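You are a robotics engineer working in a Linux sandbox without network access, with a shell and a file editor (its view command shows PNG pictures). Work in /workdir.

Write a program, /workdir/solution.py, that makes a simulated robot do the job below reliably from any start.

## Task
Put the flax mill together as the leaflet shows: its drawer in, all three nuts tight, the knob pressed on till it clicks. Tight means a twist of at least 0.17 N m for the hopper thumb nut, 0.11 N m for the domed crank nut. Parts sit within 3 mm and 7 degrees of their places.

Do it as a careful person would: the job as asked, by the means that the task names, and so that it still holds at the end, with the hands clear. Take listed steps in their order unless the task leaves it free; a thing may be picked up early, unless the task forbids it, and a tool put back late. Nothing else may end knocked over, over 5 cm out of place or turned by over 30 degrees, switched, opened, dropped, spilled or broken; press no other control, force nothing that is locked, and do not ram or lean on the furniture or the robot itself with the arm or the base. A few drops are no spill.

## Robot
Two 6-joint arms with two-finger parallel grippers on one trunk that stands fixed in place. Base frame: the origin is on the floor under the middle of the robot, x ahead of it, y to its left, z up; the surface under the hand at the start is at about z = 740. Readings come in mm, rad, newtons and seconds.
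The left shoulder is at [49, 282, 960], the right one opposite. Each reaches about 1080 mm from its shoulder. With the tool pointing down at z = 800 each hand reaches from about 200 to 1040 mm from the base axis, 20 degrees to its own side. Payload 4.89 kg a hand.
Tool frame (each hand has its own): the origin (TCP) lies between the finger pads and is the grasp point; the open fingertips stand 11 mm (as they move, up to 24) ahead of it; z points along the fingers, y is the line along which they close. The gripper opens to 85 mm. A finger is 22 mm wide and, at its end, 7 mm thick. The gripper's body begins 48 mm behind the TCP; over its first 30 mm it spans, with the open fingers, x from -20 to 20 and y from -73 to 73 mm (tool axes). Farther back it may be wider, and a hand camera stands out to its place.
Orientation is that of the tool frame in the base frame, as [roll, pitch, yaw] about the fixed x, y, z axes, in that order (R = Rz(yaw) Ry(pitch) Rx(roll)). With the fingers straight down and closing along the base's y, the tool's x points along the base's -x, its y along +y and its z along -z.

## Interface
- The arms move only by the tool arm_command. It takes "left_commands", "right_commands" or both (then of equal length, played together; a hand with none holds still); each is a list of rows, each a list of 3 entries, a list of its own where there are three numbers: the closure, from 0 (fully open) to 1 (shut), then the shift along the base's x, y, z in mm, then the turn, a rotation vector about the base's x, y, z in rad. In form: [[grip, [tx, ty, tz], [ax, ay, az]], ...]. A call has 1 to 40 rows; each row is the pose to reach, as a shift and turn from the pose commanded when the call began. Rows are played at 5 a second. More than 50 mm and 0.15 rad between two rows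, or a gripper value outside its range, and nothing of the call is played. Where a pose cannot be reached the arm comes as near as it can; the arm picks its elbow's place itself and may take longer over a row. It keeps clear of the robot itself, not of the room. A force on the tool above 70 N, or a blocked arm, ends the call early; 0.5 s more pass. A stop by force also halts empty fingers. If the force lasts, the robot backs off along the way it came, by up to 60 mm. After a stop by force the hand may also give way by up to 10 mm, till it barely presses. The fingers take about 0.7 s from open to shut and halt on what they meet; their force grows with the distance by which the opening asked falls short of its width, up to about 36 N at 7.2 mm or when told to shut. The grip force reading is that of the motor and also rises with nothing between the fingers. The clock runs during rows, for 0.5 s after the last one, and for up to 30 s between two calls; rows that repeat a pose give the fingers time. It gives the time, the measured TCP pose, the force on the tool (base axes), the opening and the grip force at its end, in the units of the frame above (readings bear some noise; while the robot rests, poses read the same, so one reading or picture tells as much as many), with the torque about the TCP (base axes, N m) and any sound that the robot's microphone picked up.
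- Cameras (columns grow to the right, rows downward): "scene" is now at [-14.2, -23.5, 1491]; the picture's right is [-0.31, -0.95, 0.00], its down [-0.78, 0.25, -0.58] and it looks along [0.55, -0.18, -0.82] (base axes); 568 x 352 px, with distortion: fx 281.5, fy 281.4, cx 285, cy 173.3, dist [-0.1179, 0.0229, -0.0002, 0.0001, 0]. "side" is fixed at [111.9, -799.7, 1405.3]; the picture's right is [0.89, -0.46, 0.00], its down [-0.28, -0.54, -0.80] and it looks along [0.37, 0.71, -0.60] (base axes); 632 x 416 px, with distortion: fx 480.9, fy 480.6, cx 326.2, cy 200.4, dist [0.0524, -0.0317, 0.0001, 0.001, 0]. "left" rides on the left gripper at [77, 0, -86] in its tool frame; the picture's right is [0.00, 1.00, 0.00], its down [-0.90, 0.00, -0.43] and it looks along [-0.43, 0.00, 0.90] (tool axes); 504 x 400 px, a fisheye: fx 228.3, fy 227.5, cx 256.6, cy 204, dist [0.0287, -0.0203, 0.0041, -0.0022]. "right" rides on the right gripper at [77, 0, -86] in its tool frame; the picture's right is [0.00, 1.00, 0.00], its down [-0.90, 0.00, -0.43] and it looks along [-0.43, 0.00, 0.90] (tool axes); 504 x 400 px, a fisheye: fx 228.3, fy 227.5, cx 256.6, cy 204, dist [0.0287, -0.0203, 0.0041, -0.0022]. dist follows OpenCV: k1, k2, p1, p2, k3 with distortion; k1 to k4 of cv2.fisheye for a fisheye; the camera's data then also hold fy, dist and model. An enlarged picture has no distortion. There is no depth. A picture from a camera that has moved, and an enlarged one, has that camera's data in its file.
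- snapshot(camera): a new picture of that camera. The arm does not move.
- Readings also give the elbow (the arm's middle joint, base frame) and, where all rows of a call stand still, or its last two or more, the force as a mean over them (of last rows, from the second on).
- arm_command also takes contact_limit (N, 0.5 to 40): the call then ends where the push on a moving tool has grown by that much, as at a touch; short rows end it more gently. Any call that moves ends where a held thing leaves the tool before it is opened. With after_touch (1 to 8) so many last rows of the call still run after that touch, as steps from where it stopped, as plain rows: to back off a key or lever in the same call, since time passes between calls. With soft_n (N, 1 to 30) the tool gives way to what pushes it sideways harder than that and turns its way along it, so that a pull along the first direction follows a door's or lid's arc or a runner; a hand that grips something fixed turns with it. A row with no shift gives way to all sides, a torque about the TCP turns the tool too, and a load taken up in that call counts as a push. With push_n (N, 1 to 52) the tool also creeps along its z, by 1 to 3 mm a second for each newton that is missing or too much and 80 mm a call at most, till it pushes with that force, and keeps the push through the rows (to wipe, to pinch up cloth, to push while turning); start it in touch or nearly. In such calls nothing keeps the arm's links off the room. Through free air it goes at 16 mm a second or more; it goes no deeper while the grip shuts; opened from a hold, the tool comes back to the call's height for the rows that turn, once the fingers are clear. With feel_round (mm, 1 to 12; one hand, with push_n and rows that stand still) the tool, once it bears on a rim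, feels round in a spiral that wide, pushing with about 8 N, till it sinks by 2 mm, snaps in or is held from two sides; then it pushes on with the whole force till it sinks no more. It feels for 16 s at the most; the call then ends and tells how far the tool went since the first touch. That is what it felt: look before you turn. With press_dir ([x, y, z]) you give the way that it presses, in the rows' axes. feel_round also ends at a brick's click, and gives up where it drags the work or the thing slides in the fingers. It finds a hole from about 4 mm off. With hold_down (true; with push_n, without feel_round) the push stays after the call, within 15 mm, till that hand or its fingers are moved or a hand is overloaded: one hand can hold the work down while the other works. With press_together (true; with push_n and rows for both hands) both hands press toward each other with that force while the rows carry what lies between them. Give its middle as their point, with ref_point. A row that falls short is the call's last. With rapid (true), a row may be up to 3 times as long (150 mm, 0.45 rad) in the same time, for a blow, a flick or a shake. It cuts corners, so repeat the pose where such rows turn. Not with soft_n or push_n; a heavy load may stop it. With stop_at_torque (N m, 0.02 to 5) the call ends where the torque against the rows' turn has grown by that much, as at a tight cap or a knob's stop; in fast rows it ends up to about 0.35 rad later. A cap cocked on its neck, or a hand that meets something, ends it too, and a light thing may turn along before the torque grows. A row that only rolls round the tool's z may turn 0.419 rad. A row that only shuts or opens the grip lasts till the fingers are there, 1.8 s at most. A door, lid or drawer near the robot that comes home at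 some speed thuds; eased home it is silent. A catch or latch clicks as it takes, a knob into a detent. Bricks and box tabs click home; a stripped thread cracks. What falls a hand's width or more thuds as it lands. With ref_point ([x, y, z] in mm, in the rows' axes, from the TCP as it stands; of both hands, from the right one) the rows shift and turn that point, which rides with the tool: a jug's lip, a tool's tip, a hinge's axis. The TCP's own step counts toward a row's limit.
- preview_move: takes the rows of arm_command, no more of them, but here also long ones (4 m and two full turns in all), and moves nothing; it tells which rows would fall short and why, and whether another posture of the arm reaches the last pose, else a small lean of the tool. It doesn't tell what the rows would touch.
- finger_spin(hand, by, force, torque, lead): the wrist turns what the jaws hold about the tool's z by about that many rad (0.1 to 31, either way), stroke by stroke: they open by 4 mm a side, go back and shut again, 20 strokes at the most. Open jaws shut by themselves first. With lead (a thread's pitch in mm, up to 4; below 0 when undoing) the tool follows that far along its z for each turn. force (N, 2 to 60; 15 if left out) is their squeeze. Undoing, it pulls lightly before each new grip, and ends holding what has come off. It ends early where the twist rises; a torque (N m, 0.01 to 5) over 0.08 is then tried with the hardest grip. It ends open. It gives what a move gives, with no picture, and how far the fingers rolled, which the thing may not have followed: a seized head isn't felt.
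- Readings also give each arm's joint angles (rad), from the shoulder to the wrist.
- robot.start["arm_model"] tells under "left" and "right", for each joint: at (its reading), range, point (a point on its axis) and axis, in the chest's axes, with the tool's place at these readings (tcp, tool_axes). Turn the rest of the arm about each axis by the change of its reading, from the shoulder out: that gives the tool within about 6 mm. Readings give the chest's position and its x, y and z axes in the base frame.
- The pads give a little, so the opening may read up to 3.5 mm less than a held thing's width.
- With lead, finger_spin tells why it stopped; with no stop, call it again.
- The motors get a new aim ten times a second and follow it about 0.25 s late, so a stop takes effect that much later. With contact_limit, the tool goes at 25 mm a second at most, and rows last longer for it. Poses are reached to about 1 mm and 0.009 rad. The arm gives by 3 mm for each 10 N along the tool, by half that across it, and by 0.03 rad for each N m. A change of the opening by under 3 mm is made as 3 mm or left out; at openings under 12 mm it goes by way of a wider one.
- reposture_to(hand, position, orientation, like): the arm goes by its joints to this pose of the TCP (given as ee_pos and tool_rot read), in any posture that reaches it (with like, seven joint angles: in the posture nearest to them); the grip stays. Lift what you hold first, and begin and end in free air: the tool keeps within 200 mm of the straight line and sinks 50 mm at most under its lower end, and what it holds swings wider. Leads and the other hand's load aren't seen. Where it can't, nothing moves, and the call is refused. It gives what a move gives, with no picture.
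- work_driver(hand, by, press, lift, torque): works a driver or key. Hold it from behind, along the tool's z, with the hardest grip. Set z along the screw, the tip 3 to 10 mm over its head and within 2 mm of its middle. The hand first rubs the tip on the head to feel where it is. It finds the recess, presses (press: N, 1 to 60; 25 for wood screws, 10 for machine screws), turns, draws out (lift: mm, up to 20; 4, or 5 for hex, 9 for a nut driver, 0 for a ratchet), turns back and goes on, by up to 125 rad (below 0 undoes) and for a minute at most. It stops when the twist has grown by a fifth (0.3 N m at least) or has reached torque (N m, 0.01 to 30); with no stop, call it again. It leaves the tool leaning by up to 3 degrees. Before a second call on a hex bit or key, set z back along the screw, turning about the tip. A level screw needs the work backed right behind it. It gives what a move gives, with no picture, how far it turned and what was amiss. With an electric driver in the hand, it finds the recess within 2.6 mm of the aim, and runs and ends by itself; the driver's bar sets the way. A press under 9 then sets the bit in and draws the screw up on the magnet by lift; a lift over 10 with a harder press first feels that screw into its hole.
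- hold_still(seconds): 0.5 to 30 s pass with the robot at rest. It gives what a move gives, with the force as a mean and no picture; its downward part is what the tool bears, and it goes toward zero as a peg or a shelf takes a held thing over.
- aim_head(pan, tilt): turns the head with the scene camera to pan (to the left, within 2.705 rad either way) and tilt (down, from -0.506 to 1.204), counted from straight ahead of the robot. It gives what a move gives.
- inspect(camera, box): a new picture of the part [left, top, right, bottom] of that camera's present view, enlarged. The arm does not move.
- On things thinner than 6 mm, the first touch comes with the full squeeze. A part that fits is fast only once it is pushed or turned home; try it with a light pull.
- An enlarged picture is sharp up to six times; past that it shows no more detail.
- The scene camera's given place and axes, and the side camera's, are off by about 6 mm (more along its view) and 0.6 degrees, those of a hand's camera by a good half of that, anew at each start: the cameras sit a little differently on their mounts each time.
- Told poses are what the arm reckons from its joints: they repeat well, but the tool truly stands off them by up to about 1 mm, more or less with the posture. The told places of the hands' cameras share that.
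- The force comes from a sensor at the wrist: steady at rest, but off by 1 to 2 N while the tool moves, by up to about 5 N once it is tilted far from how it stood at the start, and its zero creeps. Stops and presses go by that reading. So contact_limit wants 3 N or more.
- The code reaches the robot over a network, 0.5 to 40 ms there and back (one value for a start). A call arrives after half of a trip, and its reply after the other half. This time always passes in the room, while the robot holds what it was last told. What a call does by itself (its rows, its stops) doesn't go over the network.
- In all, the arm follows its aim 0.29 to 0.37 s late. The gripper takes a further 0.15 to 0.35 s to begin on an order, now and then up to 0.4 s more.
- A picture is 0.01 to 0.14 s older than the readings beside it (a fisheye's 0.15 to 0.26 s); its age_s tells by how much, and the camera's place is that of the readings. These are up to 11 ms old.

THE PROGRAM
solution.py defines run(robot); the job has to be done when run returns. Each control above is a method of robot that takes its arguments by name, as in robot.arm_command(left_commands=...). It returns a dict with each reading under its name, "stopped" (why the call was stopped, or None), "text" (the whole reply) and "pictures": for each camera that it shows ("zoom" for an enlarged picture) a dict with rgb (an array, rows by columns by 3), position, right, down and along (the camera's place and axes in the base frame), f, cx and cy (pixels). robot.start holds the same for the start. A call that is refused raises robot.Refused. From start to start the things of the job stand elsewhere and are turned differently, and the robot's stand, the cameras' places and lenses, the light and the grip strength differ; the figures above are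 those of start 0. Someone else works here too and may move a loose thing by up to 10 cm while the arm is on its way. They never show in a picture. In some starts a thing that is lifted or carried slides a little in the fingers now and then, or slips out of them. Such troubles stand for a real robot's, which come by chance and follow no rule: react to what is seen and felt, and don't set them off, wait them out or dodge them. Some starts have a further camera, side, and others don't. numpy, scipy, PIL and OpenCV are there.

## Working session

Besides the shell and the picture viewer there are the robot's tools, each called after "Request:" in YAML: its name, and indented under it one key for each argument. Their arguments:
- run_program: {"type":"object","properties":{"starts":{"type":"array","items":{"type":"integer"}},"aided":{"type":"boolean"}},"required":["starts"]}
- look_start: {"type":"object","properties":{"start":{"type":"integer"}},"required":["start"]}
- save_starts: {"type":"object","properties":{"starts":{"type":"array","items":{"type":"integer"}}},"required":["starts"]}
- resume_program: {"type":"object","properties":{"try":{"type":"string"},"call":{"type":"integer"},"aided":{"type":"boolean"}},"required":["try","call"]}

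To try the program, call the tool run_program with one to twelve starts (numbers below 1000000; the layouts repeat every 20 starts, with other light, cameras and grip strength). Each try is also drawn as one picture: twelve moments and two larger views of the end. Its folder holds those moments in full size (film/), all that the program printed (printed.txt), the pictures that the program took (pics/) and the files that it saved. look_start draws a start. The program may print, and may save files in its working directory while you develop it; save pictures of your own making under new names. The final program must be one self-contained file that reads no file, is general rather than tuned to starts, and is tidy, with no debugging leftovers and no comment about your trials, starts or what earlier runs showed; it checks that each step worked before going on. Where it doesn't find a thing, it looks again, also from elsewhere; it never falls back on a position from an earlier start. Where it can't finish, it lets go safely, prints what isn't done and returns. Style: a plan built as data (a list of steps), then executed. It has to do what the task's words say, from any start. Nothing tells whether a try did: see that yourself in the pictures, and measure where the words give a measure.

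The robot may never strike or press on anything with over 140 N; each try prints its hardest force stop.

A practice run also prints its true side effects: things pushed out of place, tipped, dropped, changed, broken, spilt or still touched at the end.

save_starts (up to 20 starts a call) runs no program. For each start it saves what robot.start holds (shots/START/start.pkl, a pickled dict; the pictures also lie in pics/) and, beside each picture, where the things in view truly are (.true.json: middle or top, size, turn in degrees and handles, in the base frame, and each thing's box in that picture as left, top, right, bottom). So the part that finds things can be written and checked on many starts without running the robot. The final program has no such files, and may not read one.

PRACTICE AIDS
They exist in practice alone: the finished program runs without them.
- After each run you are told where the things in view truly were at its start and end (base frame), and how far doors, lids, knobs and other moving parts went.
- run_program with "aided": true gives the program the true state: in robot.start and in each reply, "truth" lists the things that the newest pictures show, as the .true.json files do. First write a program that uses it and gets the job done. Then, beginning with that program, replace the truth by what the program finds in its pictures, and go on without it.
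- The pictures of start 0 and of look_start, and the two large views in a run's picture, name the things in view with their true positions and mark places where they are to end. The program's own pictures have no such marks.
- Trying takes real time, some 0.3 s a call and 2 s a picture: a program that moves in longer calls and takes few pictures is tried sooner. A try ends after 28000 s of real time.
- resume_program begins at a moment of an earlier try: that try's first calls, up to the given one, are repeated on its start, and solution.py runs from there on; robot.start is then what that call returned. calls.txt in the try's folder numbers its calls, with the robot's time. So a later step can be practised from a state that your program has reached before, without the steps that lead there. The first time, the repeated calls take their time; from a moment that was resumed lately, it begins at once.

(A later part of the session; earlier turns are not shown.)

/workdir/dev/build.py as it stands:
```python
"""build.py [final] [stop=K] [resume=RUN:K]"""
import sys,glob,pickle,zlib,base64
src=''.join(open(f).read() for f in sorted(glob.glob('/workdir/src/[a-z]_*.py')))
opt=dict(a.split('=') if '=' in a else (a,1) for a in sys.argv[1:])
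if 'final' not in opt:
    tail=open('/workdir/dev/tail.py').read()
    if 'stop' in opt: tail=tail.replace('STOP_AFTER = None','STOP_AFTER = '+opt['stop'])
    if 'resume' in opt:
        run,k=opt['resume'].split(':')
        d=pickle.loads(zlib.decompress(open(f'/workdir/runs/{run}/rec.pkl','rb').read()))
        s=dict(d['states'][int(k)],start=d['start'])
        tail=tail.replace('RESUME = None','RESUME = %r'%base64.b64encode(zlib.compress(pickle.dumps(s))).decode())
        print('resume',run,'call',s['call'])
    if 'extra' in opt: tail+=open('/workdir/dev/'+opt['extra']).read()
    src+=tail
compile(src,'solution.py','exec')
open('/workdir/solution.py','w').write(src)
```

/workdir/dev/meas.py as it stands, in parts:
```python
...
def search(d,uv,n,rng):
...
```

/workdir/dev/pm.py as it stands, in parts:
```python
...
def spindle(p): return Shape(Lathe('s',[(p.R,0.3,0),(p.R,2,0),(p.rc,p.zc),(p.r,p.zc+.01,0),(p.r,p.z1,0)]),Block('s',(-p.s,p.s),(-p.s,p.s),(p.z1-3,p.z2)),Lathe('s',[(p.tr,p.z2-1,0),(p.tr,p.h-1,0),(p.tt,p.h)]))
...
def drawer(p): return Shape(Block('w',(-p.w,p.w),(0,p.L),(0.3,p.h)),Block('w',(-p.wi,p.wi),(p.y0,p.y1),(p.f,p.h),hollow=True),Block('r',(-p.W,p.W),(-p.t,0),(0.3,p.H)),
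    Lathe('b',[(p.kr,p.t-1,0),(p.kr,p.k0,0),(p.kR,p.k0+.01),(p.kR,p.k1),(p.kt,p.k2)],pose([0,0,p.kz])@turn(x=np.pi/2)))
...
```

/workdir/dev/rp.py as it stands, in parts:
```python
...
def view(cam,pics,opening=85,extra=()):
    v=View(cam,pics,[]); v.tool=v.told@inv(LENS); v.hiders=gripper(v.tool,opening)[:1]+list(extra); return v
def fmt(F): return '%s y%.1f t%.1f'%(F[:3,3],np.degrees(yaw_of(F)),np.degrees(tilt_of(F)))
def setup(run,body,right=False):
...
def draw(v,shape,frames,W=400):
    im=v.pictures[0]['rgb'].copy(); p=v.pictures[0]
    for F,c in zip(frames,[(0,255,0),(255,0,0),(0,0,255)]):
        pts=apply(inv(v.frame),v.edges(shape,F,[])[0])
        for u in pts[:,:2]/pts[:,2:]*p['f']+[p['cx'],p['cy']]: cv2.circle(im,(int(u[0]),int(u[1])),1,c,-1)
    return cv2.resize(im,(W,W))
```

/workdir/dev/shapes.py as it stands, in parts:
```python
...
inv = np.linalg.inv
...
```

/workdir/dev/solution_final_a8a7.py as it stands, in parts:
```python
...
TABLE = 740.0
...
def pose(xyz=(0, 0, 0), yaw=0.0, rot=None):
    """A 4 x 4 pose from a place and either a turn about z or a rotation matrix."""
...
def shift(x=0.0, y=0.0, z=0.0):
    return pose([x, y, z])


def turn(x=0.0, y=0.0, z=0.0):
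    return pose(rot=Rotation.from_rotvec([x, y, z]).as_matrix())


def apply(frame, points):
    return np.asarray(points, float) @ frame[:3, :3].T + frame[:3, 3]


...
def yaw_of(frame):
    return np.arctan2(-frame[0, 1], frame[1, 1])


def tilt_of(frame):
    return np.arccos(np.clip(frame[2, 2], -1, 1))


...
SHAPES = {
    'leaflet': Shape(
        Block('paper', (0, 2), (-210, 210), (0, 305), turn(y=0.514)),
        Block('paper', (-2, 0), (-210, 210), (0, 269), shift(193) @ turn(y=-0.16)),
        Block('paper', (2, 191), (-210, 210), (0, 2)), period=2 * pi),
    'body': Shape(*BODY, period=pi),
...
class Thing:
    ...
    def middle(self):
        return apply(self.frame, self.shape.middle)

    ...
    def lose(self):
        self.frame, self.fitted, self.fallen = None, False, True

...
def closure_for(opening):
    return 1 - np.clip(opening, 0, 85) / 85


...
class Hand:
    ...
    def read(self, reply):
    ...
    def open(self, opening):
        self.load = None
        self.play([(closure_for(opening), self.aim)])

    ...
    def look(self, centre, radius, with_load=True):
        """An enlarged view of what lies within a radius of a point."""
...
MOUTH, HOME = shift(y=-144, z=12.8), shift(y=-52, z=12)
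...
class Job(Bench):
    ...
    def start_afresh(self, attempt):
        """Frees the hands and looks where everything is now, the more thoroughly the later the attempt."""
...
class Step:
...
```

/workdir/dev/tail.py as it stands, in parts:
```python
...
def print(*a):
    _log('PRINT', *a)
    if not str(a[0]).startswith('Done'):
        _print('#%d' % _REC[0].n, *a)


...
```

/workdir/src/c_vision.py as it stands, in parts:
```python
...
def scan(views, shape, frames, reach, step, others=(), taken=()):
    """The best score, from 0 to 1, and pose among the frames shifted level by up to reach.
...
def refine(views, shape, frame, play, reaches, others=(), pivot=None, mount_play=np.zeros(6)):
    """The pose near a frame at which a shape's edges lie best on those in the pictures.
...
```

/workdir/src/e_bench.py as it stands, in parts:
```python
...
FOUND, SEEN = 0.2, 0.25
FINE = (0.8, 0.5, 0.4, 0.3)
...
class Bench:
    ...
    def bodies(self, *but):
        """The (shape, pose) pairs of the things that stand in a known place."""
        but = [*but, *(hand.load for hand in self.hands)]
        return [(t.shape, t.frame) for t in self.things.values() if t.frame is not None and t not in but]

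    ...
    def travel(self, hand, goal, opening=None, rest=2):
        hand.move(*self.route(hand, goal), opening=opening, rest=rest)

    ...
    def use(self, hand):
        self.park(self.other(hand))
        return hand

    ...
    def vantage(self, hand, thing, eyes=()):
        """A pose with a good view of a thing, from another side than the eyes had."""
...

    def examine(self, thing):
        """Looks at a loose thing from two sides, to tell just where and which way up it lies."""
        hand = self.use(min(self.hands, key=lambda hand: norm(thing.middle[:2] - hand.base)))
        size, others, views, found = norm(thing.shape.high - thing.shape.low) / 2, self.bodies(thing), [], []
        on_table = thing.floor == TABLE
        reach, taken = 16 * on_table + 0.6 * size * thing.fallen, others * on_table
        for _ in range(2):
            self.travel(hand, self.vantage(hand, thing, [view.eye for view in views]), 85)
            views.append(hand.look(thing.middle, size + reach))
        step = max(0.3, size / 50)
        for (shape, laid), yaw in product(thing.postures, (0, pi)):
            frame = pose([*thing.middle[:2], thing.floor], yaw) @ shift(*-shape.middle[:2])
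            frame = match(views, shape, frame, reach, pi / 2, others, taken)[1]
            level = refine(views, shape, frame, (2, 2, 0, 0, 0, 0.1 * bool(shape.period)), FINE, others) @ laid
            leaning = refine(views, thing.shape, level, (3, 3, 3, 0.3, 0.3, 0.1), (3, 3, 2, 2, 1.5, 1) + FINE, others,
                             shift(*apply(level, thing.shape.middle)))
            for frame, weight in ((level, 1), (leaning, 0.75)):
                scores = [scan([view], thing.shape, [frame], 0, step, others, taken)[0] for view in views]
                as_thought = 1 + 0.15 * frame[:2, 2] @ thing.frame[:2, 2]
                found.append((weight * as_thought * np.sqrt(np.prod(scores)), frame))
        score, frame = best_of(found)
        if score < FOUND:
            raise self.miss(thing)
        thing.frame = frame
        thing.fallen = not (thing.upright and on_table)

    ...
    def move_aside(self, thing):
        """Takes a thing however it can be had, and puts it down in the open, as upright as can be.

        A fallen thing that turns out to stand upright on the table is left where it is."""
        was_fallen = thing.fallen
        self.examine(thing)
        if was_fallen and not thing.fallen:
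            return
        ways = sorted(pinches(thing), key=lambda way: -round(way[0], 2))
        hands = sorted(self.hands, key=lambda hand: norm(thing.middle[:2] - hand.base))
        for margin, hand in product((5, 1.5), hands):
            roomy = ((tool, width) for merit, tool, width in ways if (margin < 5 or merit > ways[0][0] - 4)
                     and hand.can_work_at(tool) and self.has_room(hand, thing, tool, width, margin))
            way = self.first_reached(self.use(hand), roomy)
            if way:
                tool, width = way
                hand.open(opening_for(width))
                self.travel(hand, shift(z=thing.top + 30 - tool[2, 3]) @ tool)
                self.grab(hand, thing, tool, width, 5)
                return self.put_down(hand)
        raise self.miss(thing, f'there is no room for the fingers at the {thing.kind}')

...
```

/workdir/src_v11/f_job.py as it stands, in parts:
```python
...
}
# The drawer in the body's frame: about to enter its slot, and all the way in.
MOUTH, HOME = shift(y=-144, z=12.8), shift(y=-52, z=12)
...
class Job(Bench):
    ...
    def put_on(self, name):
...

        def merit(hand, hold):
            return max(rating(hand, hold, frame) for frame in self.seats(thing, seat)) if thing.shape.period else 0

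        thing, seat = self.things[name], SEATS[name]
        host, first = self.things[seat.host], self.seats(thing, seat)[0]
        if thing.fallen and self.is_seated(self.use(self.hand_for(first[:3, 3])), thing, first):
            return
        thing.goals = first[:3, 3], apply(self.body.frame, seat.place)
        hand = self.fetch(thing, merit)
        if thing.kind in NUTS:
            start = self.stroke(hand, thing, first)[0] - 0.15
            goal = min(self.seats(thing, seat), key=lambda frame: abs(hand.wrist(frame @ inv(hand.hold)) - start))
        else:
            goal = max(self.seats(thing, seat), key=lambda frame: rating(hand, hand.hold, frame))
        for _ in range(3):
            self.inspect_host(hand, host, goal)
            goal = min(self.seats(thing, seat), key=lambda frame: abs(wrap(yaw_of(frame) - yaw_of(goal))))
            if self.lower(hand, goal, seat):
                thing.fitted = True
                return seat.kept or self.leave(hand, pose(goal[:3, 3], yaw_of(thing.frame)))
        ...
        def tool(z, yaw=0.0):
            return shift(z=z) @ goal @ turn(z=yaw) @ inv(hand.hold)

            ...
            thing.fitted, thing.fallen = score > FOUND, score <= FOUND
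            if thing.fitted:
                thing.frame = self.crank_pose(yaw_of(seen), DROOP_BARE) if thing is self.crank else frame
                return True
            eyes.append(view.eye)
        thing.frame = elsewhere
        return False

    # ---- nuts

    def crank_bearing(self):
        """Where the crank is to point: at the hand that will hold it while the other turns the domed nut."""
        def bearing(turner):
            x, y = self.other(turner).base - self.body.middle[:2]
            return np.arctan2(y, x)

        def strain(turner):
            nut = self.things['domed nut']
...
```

View /workdir/dev/m_a.png

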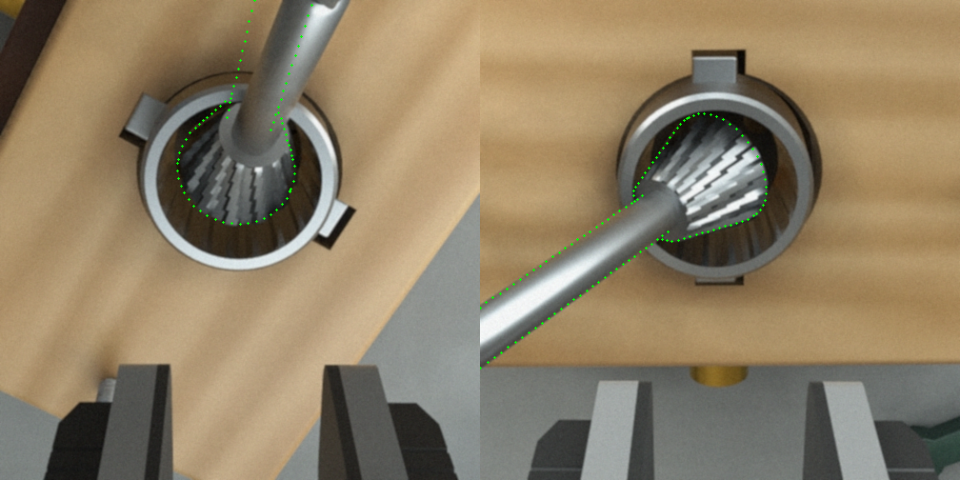

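```bash
cd /workdir && cat > dev/rp7.py <<'EOF'
exec(open('/workdir/dev/rp.py').read())
pic,cam,body=setup('057_start1061',pose([515,80,740],np.radians(-29)))
shape=SHAPES['spindle']
body=pose([515.3,79.2,740],yaw_of(body))
others=[(SHAPES['body'],body),(SHAPES['ring'],body@shift(z=68))]
ims=[]
for ids in ([189],[192],[229],[232],[229,232]):
    vs=[view(cam,[pic(i)],20) for i in ids]
    fr=[pose(body[:3,3]+[0,0,77],a)@turn(y=0.69) for a in np.arange(0,2*pi,0.04)]
    s,f=scan(vs,shape,fr,4,0.6,others)
    g=refine(vs,shape,f,(2,2,2,0.05,0.05,0.1),(2,1.5,1)+FINE,others)
    for f in (f,g):
        ax=f[:3,2]; az=np.arctan2(ax[1],ax[0])
        print(ids,'%.2f'%scan(vs,shape,[f],0,0.4,others)[0],'tilt %.2f az %.2f'%(tilt_of(f),az),'foot',apply(inv(pose(body[:3,3],az)),f[:3,3]),'mid',apply(f,[0,0,52]))
    if len(ids)==1: ims.append(draw(vs[0],shape,[g],380))
Image.fromarray(np.hstack(ims)).save('/workdir/dev/m_a.png')
EOF
time python3 dev/rp7.py /workdir/src
```

```text
[189] 0.18 tilt 0.69 az 2.88 foot [ 1.    0.89 77.  ] mid [482.13  87.16 857.1 ]
[189] 0.20 tilt 0.69 az 2.90 foot [ 0.92  0.44 77.03] mid [482.15  86.89 857.12]
[192] 0.33 tilt 0.69 az 2.92 foot [-1.04 -0.85 77.  ] mid [484.21  87.07 857.1 ]
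[192] 0.33 tilt 0.69 az 2.92 foot [-1.3  -0.94 77.24] mid [484.32  87.05 857.22]
[229] 0.26 tilt 0.69 az 2.92 foot [-0.59 -0.13 77.  ] mid [483.61  86.47 857.1 ]
[229] 0.26 tilt 0.69 az 2.92 foot [-0.52 -0.41 76.87] mid [483.58  86.62 856.97]
[232] 0.40 tilt 0.69 az 2.96 foot [-1.66 -0.92 77.  ] mid [484.54  85.78 857.1 ]
[232] 0.43 tilt 0.69 az 2.95 foot [-1.18 -0.94 77.36] mid [484.25  86.06 857.58]
[229, 232] 0.31 tilt 0.69 az 2.92 foot [-1.17 -0.26 77.  ] mid [484.21  86.47 857.1 ]
[229, 232] 0.34 tilt 0.70 az 2.92 foot [-1.22 -0.26 76.24] mid [484.01  86.59 856.12]
real	0m7.921s
user	0m7.956s
sys	0m0.180s
```

View /workdir/dev/m_a.png

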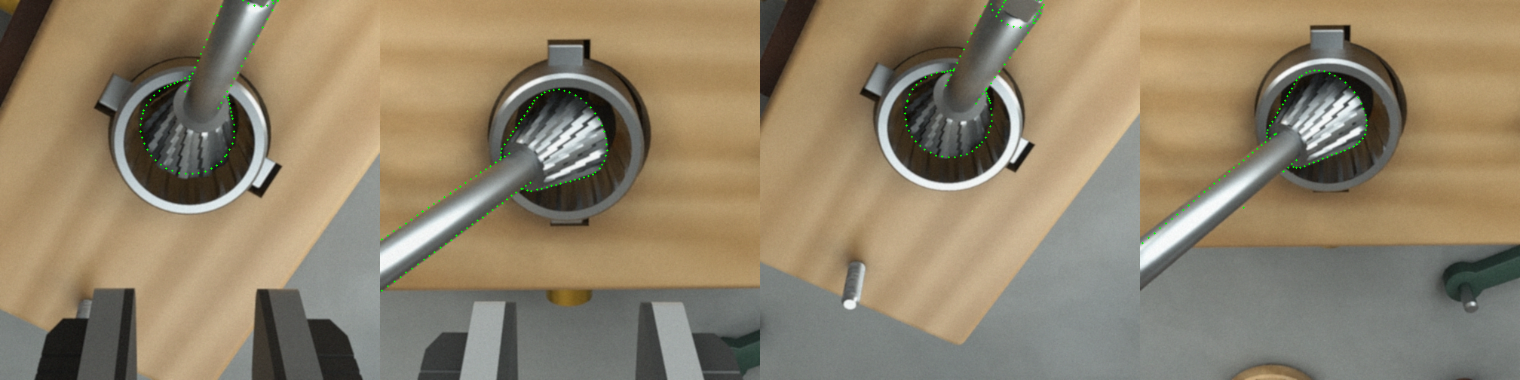

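```bash
cd /workdir && python3 - <<'EOF'
def sub(p,old,new):
    s=open(p).read(); assert s.count(old)==1,(p,old,s.count(old)); open(p,'w').write(s.replace(old,new))
E,F='src/e_bench.py','src/f_job.py'
sub(E,'''    def examine(self, thing):
        """Looks at a loose thing from two sides, to tell just where and which way up it lies."""
        hand = self.use(min(self.hands, key=lambda hand: norm(thing.middle[:2] - hand.base)))
        size, others, views, found = norm(thing.shape.high - thing.shape.low) / 2, self.bodies(thing), [], []
        on_table = thing.floor == TABLE
        reach, taken = 16 * on_table + 0.6 * size * thing.fallen, others * on_table
        for _ in range(2):
            self.travel(hand, self.vantage(hand, thing, [view.eye for view in views]), 85)
            views.append(hand.look(thing.middle, size + reach))
        step = max(0.3, size / 50)
''','''    def look_from_two_sides(self, thing, radius):
        hand, views = self.use(min(self.hands, key=lambda hand: norm(thing.middle[:2] - hand.base))), []
        for _ in range(2):
            self.travel(hand, self.vantage(hand, thing, [view.eye for view in views]), 85)
            views.append(hand.look(thing.middle, radius))
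        return views

    def examine(self, thing):
        """Tells just where and which way up a loose thing lies."""
        size, others, found = norm(thing.shape.high - thing.shape.low) / 2, self.bodies(thing), []
        on_table = thing.floor == TABLE
        reach, taken = 16 * on_table + 0.6 * size * thing.fallen, others * on_table
        views, step = self.look_from_two_sides(thing, size + reach), max(0.3, size / 50)
''')
sub(E,'''        """Takes a thing however it can be had, and puts it down in the open, as upright as can be.

        A fallen thing that turns out to stand upright on the table is left where it is."""
        was_fallen = thing.fallen
        self.examine(thing)
        if was_fallen and not thing.fallen:
            return
''','''        """Brings a thing into the open, unless it is a fallen one that turns out to stand upright on the table."""
        was_fallen = thing.fallen
        self.examine(thing)
        if thing.fallen or not was_fallen:
            self.take_aside(thing)

    def take_aside(self, thing):
        """Takes a thing however it can be had, and puts it down in the open, as upright as can be."""
''')
sub(F,'''# The drawer in the body's frame: about''','''# The spindle in the ring's frame when it has missed its pin and leans on the ring's rim.
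LEANING = shift(z=9) @ turn(y=0.69)
# The drawer in the body's frame: about''')
sub(F,'''            return
        thing.goals = first[:3, 3], apply(self.body.frame, seat.place)
''','''            return
        thing.goals = first[:3, 3], apply(self.body.frame, seat.place)
        if thing.fallen and thing.kind == 'spindle':
            self.free_from_ring(thing)
''')
sub(F,'''    # ---- nuts
''','''    def free_from_ring(self, spindle):
        """Lifts the spindle out if it has tipped over in the ring."""
        ring, elsewhere, others = self.things['ring'].frame, spindle.frame, self.bodies(spindle)
        spindle.frame = ring
        views, leaning = self.look_from_two_sides(spindle, 70), [turn(z=k * pi / 80) @ LEANING for k in range(160)]
        score, frame = scan(views, spindle.shape, ring @ leaning, 3, 0.6, others)
        spindle.frame = elsewhere
        if score > FOUND:
            spindle.frame = refine(views, spindle.shape, frame, (2, 2, 2, 0.05, 0.05, 0.1), (2, 1.5, 1) + FINE, others)
            self.take_aside(spindle)

    # ---- nuts
''')
EOF
cat > dev/rp8.py <<'EOF'
exec(open('/workdir/dev/rp.py').read())
shape=SHAPES['spindle']
for run,B,sets in (('057_start1061',(515,80,-29),([229,232],[323,326],[417,420],[763,766],[138])),('057_start1059',(363,173,172),None)):
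    B=pose([B[0],B[1],740],np.radians(B[2]))
    pic,cam,body=setup(run,B if sets else pose([365,181,740],np.radians(172)))
    ring=B@shift(z=68); others=[(SHAPES['body'],B),(SHAPES['ring'],ring)]
    if not sets:
        calls=[int(l.split()[0]) for l in open(f'/workdir/runs/{run}/calls.txt') if 'inspect' in l]
        one=[c for c in calls if c-1 not in calls and c+1 not in calls and 130<c<300]
        sets=[[c] for c in one if norm(view(cam,[pic(c)]).tool[:2,3]-B[:2,3])<15 and view(cam,[pic(c)]).tool[2,3]>880]
    for ids in sets:
        vs=[view(cam,[pic(i)],20) for i in ids]
        s,f=scan(vs,shape,ring@[turn(z=k*pi/80)@LEANING for k in range(160)],3,0.6,others)
        print(run,ids,'%.2f'%s,fmt(f),vs[0].tool[:3,3])
EOF
time python3 dev/rp8.py /workdir/src; python3 - <<'EOF'
import pickle,zlib
d=pickle.loads(zlib.decompress(open('/workdir/runs/058_start1061/rec.pkl','rb').read()))
print({k:v['call'] for k,v in d['states'].items()})
EOF
```

```text
057_start1061 [229, 232] 0.34 [516.2  78.8 817. ] y166.7 t39.5 [515.25  79.72 899.06]
057_start1061 [323, 326] 0.31 [516.2  78.8 817. ] y166.7 t39.5 [515.53  78.68 898.75]
057_start1061 [417, 420] 0.32 [516.8  80.  817. ] y-179.8 t39.5 [516.15  79.6  898.45]
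057_start1061 [763, 766] 0.30 [516.2  80.  817. ] y-179.8 t39.5 [516.3   79.14 898.38]
057_start1061 [138] 0.14 [515.  83. 817.] y-170.8 t39.5 [516.71  78.26 908.29]
057_start1059 [188] 0.13 [364.8 170.6 817. ] y21.2 t39.5 [362.49 171.17 908.79]
057_start1059 [240] 0.13 [360. 170. 817.] y-64.2 t39.5 [362.92 169.63 899.13]
057_start1059 [243] 0.14 [366.  171.2 817. ] y-32.7 t39.5 [362.53 169.6  899.21]
057_start1059 [265] 0.23 [362.4 170.6 817. ] y64.0 t39.5 [362.53 170.39 965.2 ]
057_start1059 [268] 0.27 [360.  175.4 817. ] y52.7 t39.5 [362.32 171.14 950.51]
057_start1059 [274] 0.19 [360. 176. 817.] y-8.0 t39.5 [363.09 170.59 951.82]
057_start1059 [293] 0.10 [364.8 170.  817. ] y-62.0 t39.5 [363.08 170.18 976.24]
057_start1059 [299] 0.14 [366.  171.2 817. ] y-30.5 t39.5 [362.86 170.11 907.39]
{0: 0, 1: 52}
real	0m18.130s
user	0m18.018s
sys	0m0.319s
```

```bash
cd /workdir && cat > dev/x_lean.py <<'EOF'


def patch(job):
    for hand in job.hands:
        hand.aim, hand.closure = hand.tool, closure_for(hand.opening)
    job.drawer.frame, job.drawer.fitted = job.body.frame @ HOME, True
    ring = job.things['ring']
    ring.frame, ring.fitted = job.body.frame @ shift(z=68), True
    job.things['domed nut'].frame = shift(420, -160, 740)
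    job.things['spindle'].lose()
    job.start_afresh(1)


PLAN = PLAN[:1] + [Step('patch', patch)] + PLAN[4:5]
ATTEMPTS = 3
EOF
python3 dev/build.py resume=058_start1061:1 extra=x_lean.py
```

```text
resume 058_start1061 call 52
```

Request:
resume_program:
  try: "057_start1061"
  call: 192
  aided: true

```text
start 1061: the program ran to its end; ended at 558 s after 182 calls; force stops 0; side effects: none; picture: runs/059_start1061/film.png
truly, at the start (base frame, mm): mill body middle [515.0, 80.0, 789.0], turned -29.0 degrees; burr ring middle [670.0, 185.0, 751.0], turned -139.0 degrees; burr spindle middle [336.0, 88.0, 792.0], turned -121.0 degrees; mill hopper middle [617.0, 332.0, 766.0], turned -65.0 degrees; flanged bush middle [668.0, -143.0, 751.0], turned -117.0 degrees; hopper cover middle [380.0, -94.0, 744.0], turned 114.0 degrees; spacer collar middle [526.0, -264.0, 745.0], turned -103.0 degrees; mill crank middle [549.0, -68.0, 752.0], turned 175.0 degrees; meal drawer middle [439.0, 302.0, 761.0], turned 94.0 degrees; hopper thumb nut middle [674.0, -29.0, 747.0], turned -19.0 degrees; hopper thumb nut middle [664.0, -97.0, 747.0], turned 57.0 degrees; domed crank nut middle [463.0, -85.0, 749.0], turned -130.0 degrees; crank knob middle [480.0, -143.0, 756.0], turned 58.0 degrees; leaflet middle [842.0, 40.0, 873.0], turned -88.0 degrees
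truly, at the end (base frame, mm): mill body middle [515.0, 81.0, 789.0], turned -29.0 degrees; burr ring middle [514.0, 80.0, 819.0], turned 151.0 degrees; burr spindle middle [515.0, 80.0, 860.0], turned 138.0 degrees; mill hopper middle [617.0, 332.0, 766.0], turned -65.0 degrees; flanged bush middle [668.0, -143.0, 751.0], turned -117.0 degrees; hopper cover middle [380.0, -94.0, 744.0], turned 114.0 degrees; spacer collar middle [526.0, -264.0, 745.0], turned -103.0 degrees; mill crank middle [549.0, -68.0, 752.0], turned 175.0 degrees; meal drawer middle [506.0, 63.0, 773.0], turned -29.0 degrees; hopper thumb nut middle [674.0, -29.0, 747.0], turned -19.0 degrees; hopper thumb nut middle [664.0, -97.0, 747.0], turned 57.0 degrees; domed crank nut middle [420.0, -160.0, 749.0], turned -128.0 degrees; crank knob middle [480.0, -143.0, 756.0], turned 58.0 degrees; leaflet middle [842.0, 40.0, 873.0], turned -88.0 degrees; orange ring cup middle [390.0, -770.0, 754.0], turned -90.0 degrees; pink ring cup middle [495.0, -770.0, 754.0], turned -90.0 degrees
#135 Trying to stand the spindle in the ring: the spindle has left the fingers.
last step 2 calls 234 clock 558.1 MB 250
```

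```bash
cd /workdir; sed -n '/STEP 2/,$p' runs/$(ls runs | tail -1)/log.txt | cut -c1-230 | head -70
```

```text
STEP 2 stand the spindle in the ring
#86 t336 park>travel R10 [ 399.6 -500.1 1089.9] y-0 o84.8 F[0.9 0.  0.1] T[ 0.01  0.16 -0.01] 
#88 t339 is_seated>travel L9 [513.2  80.3 897.5] y-0 o85.2 F[-0.6  0.   0.2] T[-0.02 -0.08  0.02] 
#89 t339 is_seated PIC l [193, 157, 326, 290]
      match spindle 0.10 moved [ 2.4 -0.8  0. ]
#91 t343 is_seated>travel L17 [513.3  80.2 897.7] y-120 o85.2 F[-1.1 -0.5  0.1] T[ 0.06 -0.16  0.02] 
#92 t343 is_seated PIC l [193, 157, 327, 290]
      match spindle 0.09 moved [ 2.6 -3.4  0. ]
   = is_seated False spindle [557.1 -10.4 754.5] y169.3 t96.3 ERR [ 74.1 -98.4 -50.5] y16.3 tt39
#94 t345 free_from_ring>look_from_two_sides>travel L3 [513.3  80.3 897.7] y-120 o85.2 F[-0.9 -0.4  0.3] T[ 0.04 -0.14  0.02] 
#95 t345 free_from_ring>look_from_two_sides PIC l [163, 127, 357, 321]
#97 t349 free_from_ring>look_from_two_sides>travel L17 [513.1  79.9 897.9] y-0 o85.2 F[-0.7 -0.4  0.2] T[ 0.05 -0.1   0.02] 
#98 t349 free_from_ring>look_from_two_sides PIC l [163, 126, 357, 321]
#100 t354 free_from_ring>take_aside>open L1 [513.2  79.9 897.9] y-0 o26.0 F[-0.8 -0.3  0.1] T[ 0.03 -0.11  0.02] 
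#102 t361 free_from_ring>take_aside>travel L28 [487.3  85.6 927.6] y166 o26.0 F[-1.  -0.9 -0.9] T[ 0.08 -0.17  0.04] 
#104 t365 free_from_ring>take_aside>grab L9 [487.7  85.5 864.2] y166 o26.0 F[-1.  -0.8 -0.8] T[ 0.09 -0.17  0.07] contact=5 
#105 t366 free_from_ring>take_aside>grab>open L1 [487.8  85.6 864.1] y166 o10.0 F[-1.4  0.5  2. ] T[ 0.15 -0.28  0.11] 
#106 t367 free_from_ring>take_aside>grab>open L1 [487.8  85.6 864.1] y166 o10.0 F[-1.3  0.8  2.5] T[ 0.12 -0.29  0.11] 
#109 t374 free_from_ring>take_aside>put_down>travel L27 [379.3 147.8 810.6] y-90 o10.0 F[ 0.2 -0.4 -0.5] T[ 0.08  0.01 -0.02] 
#111 t375 free_from_ring>take_aside>put_down L1 [380.3 148.  794.8] y-90 o10.0 F[-0.8 -0.3  0.1] T[ 0.   -0.08  0.04] contact=4 STOP 1 (left): TOUCH
#112 t377 free_from_ring>take_aside>put_down>release>open L1 [380.2 148.  794.8] y-90 o24.4 F[-0.4  0.1 -0.2] T[-0.05 -0.07  0.03] 
#114 t379 free_from_ring>take_aside>put_down>come_up>travel L10 [379.5 248.  886.1] y-90 o24.4 F[-0.5  0.6  0. ] T[-0.1  -0.08  0.  ] 
#116 t381 move_aside>examine>look_from_two_sides>travel L6 [379.8 139.9 911.5] y-120 o85.2 F[-0.8  0.7 -0.5] T[-0.12 -0.1   0.02] 
#117 t381 move_aside>examine>look_from_two_sides PIC l [162, 83, 358, 279]
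#119 t386 move_aside>examine>look_from_two_sides>travel L17 [380.1 140.1 897.3] y-0 o85.2 F[-0.8 -0.6  0.4] T[ 0.05 -0.12  0.02] 
#120 t386 move_aside>examine>look_from_two_sides PIC l [155, 83, 362, 290]
   = examine [0.34, 0.34, 0.25, 0.25] spindle [380.7 138.7 740. ] y-169.9 t0.0 ERR [ 0.7 -1.3 -0. ] y28.1 tt0
#123 t396 pick>travel L4 [400.4 141.9 875.4] y10 o25.6 F[-1.6 -0.3 -0.5] T[-0.01 -0.23  0.01] 
#124 t396 pick>sight PIC l [193, 107, 326, 240]
      match spindle 0.39 moved [-0.4 -0.   0. ]
   = sight True spindle [380.3 138.8 740. ] y165.4 t0.0 ERR [ 0.3 -1.2 -0. ] y3.4 tt0
#127 t399 pick>travel L11 [380.3 138.9 876.3] y-15 o25.6 F[-1.  -0.6  0.6] T[ 0.04 -0.13  0.02] 
#128 t399 pick>sight PIC l [207, 143, 311, 248]
      match spindle 0.38 moved [-0. -0.  0.]
   = sight True spindle [380.4 138.9 740. ] y162.5 t0.0 ERR [ 0.4 -1.1 -0. ] y0.5 tt0
#130 t403 pick>grab L8 [380.6 138.9 850.5] y-17 o25.6 F[-0.7  0.  -0.7] T[-0.03 -0.12 -0.01] contact=5 
#131 t404 pick>grab>open L1 [380.7 138.9 850.5] y-17 o6.8 F[-0.9  0.  -0.5] T[-0.05 -0.16 -0.01] 
#132 t405 pick>grab>open L1 [380.6 138.9 850.5] y-17 o6.8 F[-1.  -0.1 -0.4] T[ 0.   -0.17 -0.01] 
#133 t405 pick>look_at_load PIC l [190, 140, 328, 278]
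      match spindle 0.37 moved [-0.1 -0.7  0. ]
   = pick True score 0.38 spindle [380.4 138.3 740. ] y168.0 t0.0 ERR [ 0.4 -1.7 -0. ] y6.0 tt0 HOLD [ 0.8  0.7 58.5]
#135 t408 inspect_host>travel L13 [380.8 138.8 947.5] y-17 o0.0 F[-1.  -0.1 -0.4] T[-0.02 -0.16  0.  ] STOP 5 (left): the held thing left the tool; the commanded pose is now the measured one
PRINT Trying to stand the spindle in the ring: the spindle has left the fingers.
#137 t408 start_afresh>let_go L1 [380.7 138.8 947.6] y-17 o0.0 F[-1.   0.  -0.9] T[-0.05 -0.14  0.  ] contact=30 
#139 t409 start_afresh>let_go>come_up>travel L1 [380.7 137.7 947.9] y-17 o0.0 F[-0.8 -0.2 -0.6] T[ 0.01 -0.13  0.01] 
#141 t410 start_afresh>let_go R1 [ 400.2 -500.2 1090.4] y-0 o84.8 F[0.5 0.4 0.5] T[-0.05  0.08 -0.01] contact=30 
#143 t411 start_afresh>let_go>come_up>travel R1 [ 400.2 -500.2 1090.4] y-0 o84.8 F[0.4 0.1 0.6] T[-0.01  0.07 -0.01] 
#145 t415 start_afresh>overlook L13 [ 520.4  240.2 1190.2] y-0 o85.2 F[-1.3  0.7 -0.9] T[-0.14 -0.2  -0.02] 
#147 t418 start_afresh>overlook R13 [ 520.4 -239.7 1190.1] y-0 o84.8 F[ 0.  -0.3  0.4] T[ 0.05  0.   -0.01] 
#148 t418 start_afresh>overlook PIC l [126, 0, 266, 140]
#149 t418 start_afresh>overlook PIC l [126, 120, 266, 260]
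#150 t418 start_afresh>overlook PIC l [246, 0, 386, 140]
#151 t418 start_afresh>overlook PIC l [246, 120, 386, 260]
#152 t418 start_afresh>overlook PIC r [126, 0, 266, 140]
#153 t418 start_afresh>overlook PIC r [126, 120, 266, 260]
#154 t418 start_afresh>overlook PIC r [246, 0, 386, 140]
#155 t418 start_afresh>overlook PIC r [246, 120, 386, 260]
#157 t421 start_afresh>overlook R9 [ 660.1 -149.8 1190.3] y0 o84.8 F[0.  0.6 0.3] T[-0.07  0.01  0.  ] 
#159 t423 start_afresh>overlook L9 [ 659.9  150.  1189.7] y-0 o85.2 F[-1.6  0.2 -1.1] T[-0.08 -0.22  0.03] 
#160 t423 start_afresh>overlook PIC l [126, 0, 266, 140]
#161 t423 start_afresh>overlook PIC l [126, 120, 266, 260]
#162 t423 start_afresh>overlook PIC l [246, 0, 386, 140]
#163 t423 start_afresh>overlook PIC l [246, 120, 386, 260]
#164 t423 start_afresh>overlook PIC r [126, 0, 266, 140]
#165 t423 start_afresh>overlook PIC r [126, 120, 266, 260]
#166 t423 start_afresh>overlook PIC r [246, 0, 386, 140]
#167 t423 start_afresh>overlook PIC r [246, 120, 386, 260]
   = find_mill True MB 233
   = look_round 
        leaflet [748.9  35.2 740. ] y2.6 t0.0 ERR [ 3.4 -1.4  0. ] y0.6 tt0
```

```bash
cd /workdir && cat > dev/tidy.py <<'EOF'
import ast,re,collections
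src=open('/workdir/solution.py').read()
tree=ast.parse(src)
names=collections.Counter(re.findall(r'[A-Za-z_][A-Za-z_0-9]*',src))
defs=[]
for n in ast.walk(tree):
    if isinstance(n,(ast.FunctionDef,ast.ClassDef)): defs.append(n.name)
    elif isinstance(n,ast.Name) and isinstance(n.ctx,ast.Store): defs.append(n.id)
    elif isinstance(n,ast.alias): defs.append(n.asname or n.name)
    elif isinstance(n,ast.Attribute) and isinstance(n.ctx,ast.Store): defs.append(n.attr)
    elif isinstance(n,ast.arg): defs.append(n.arg)
print('once:',sorted({d for d in defs if names[d]<2}))
print([l for l in src.split('\n') if len(l)>120 or re.search(r'open\(.*[\'"]|pickle|truth|start \d|trial',l)])
EOF
python3 dev/build.py final && python3 dev/tidy.py; md5sum solution.py; cp solution.py dev/solution_final_$(md5sum solution.py | cut -c1-4).py; rm -rf src_v12; cp -r src src_v12
```

```text
once: []
[]
afc2004423f2fd9618ab14aba37cf2d8  solution.py
```

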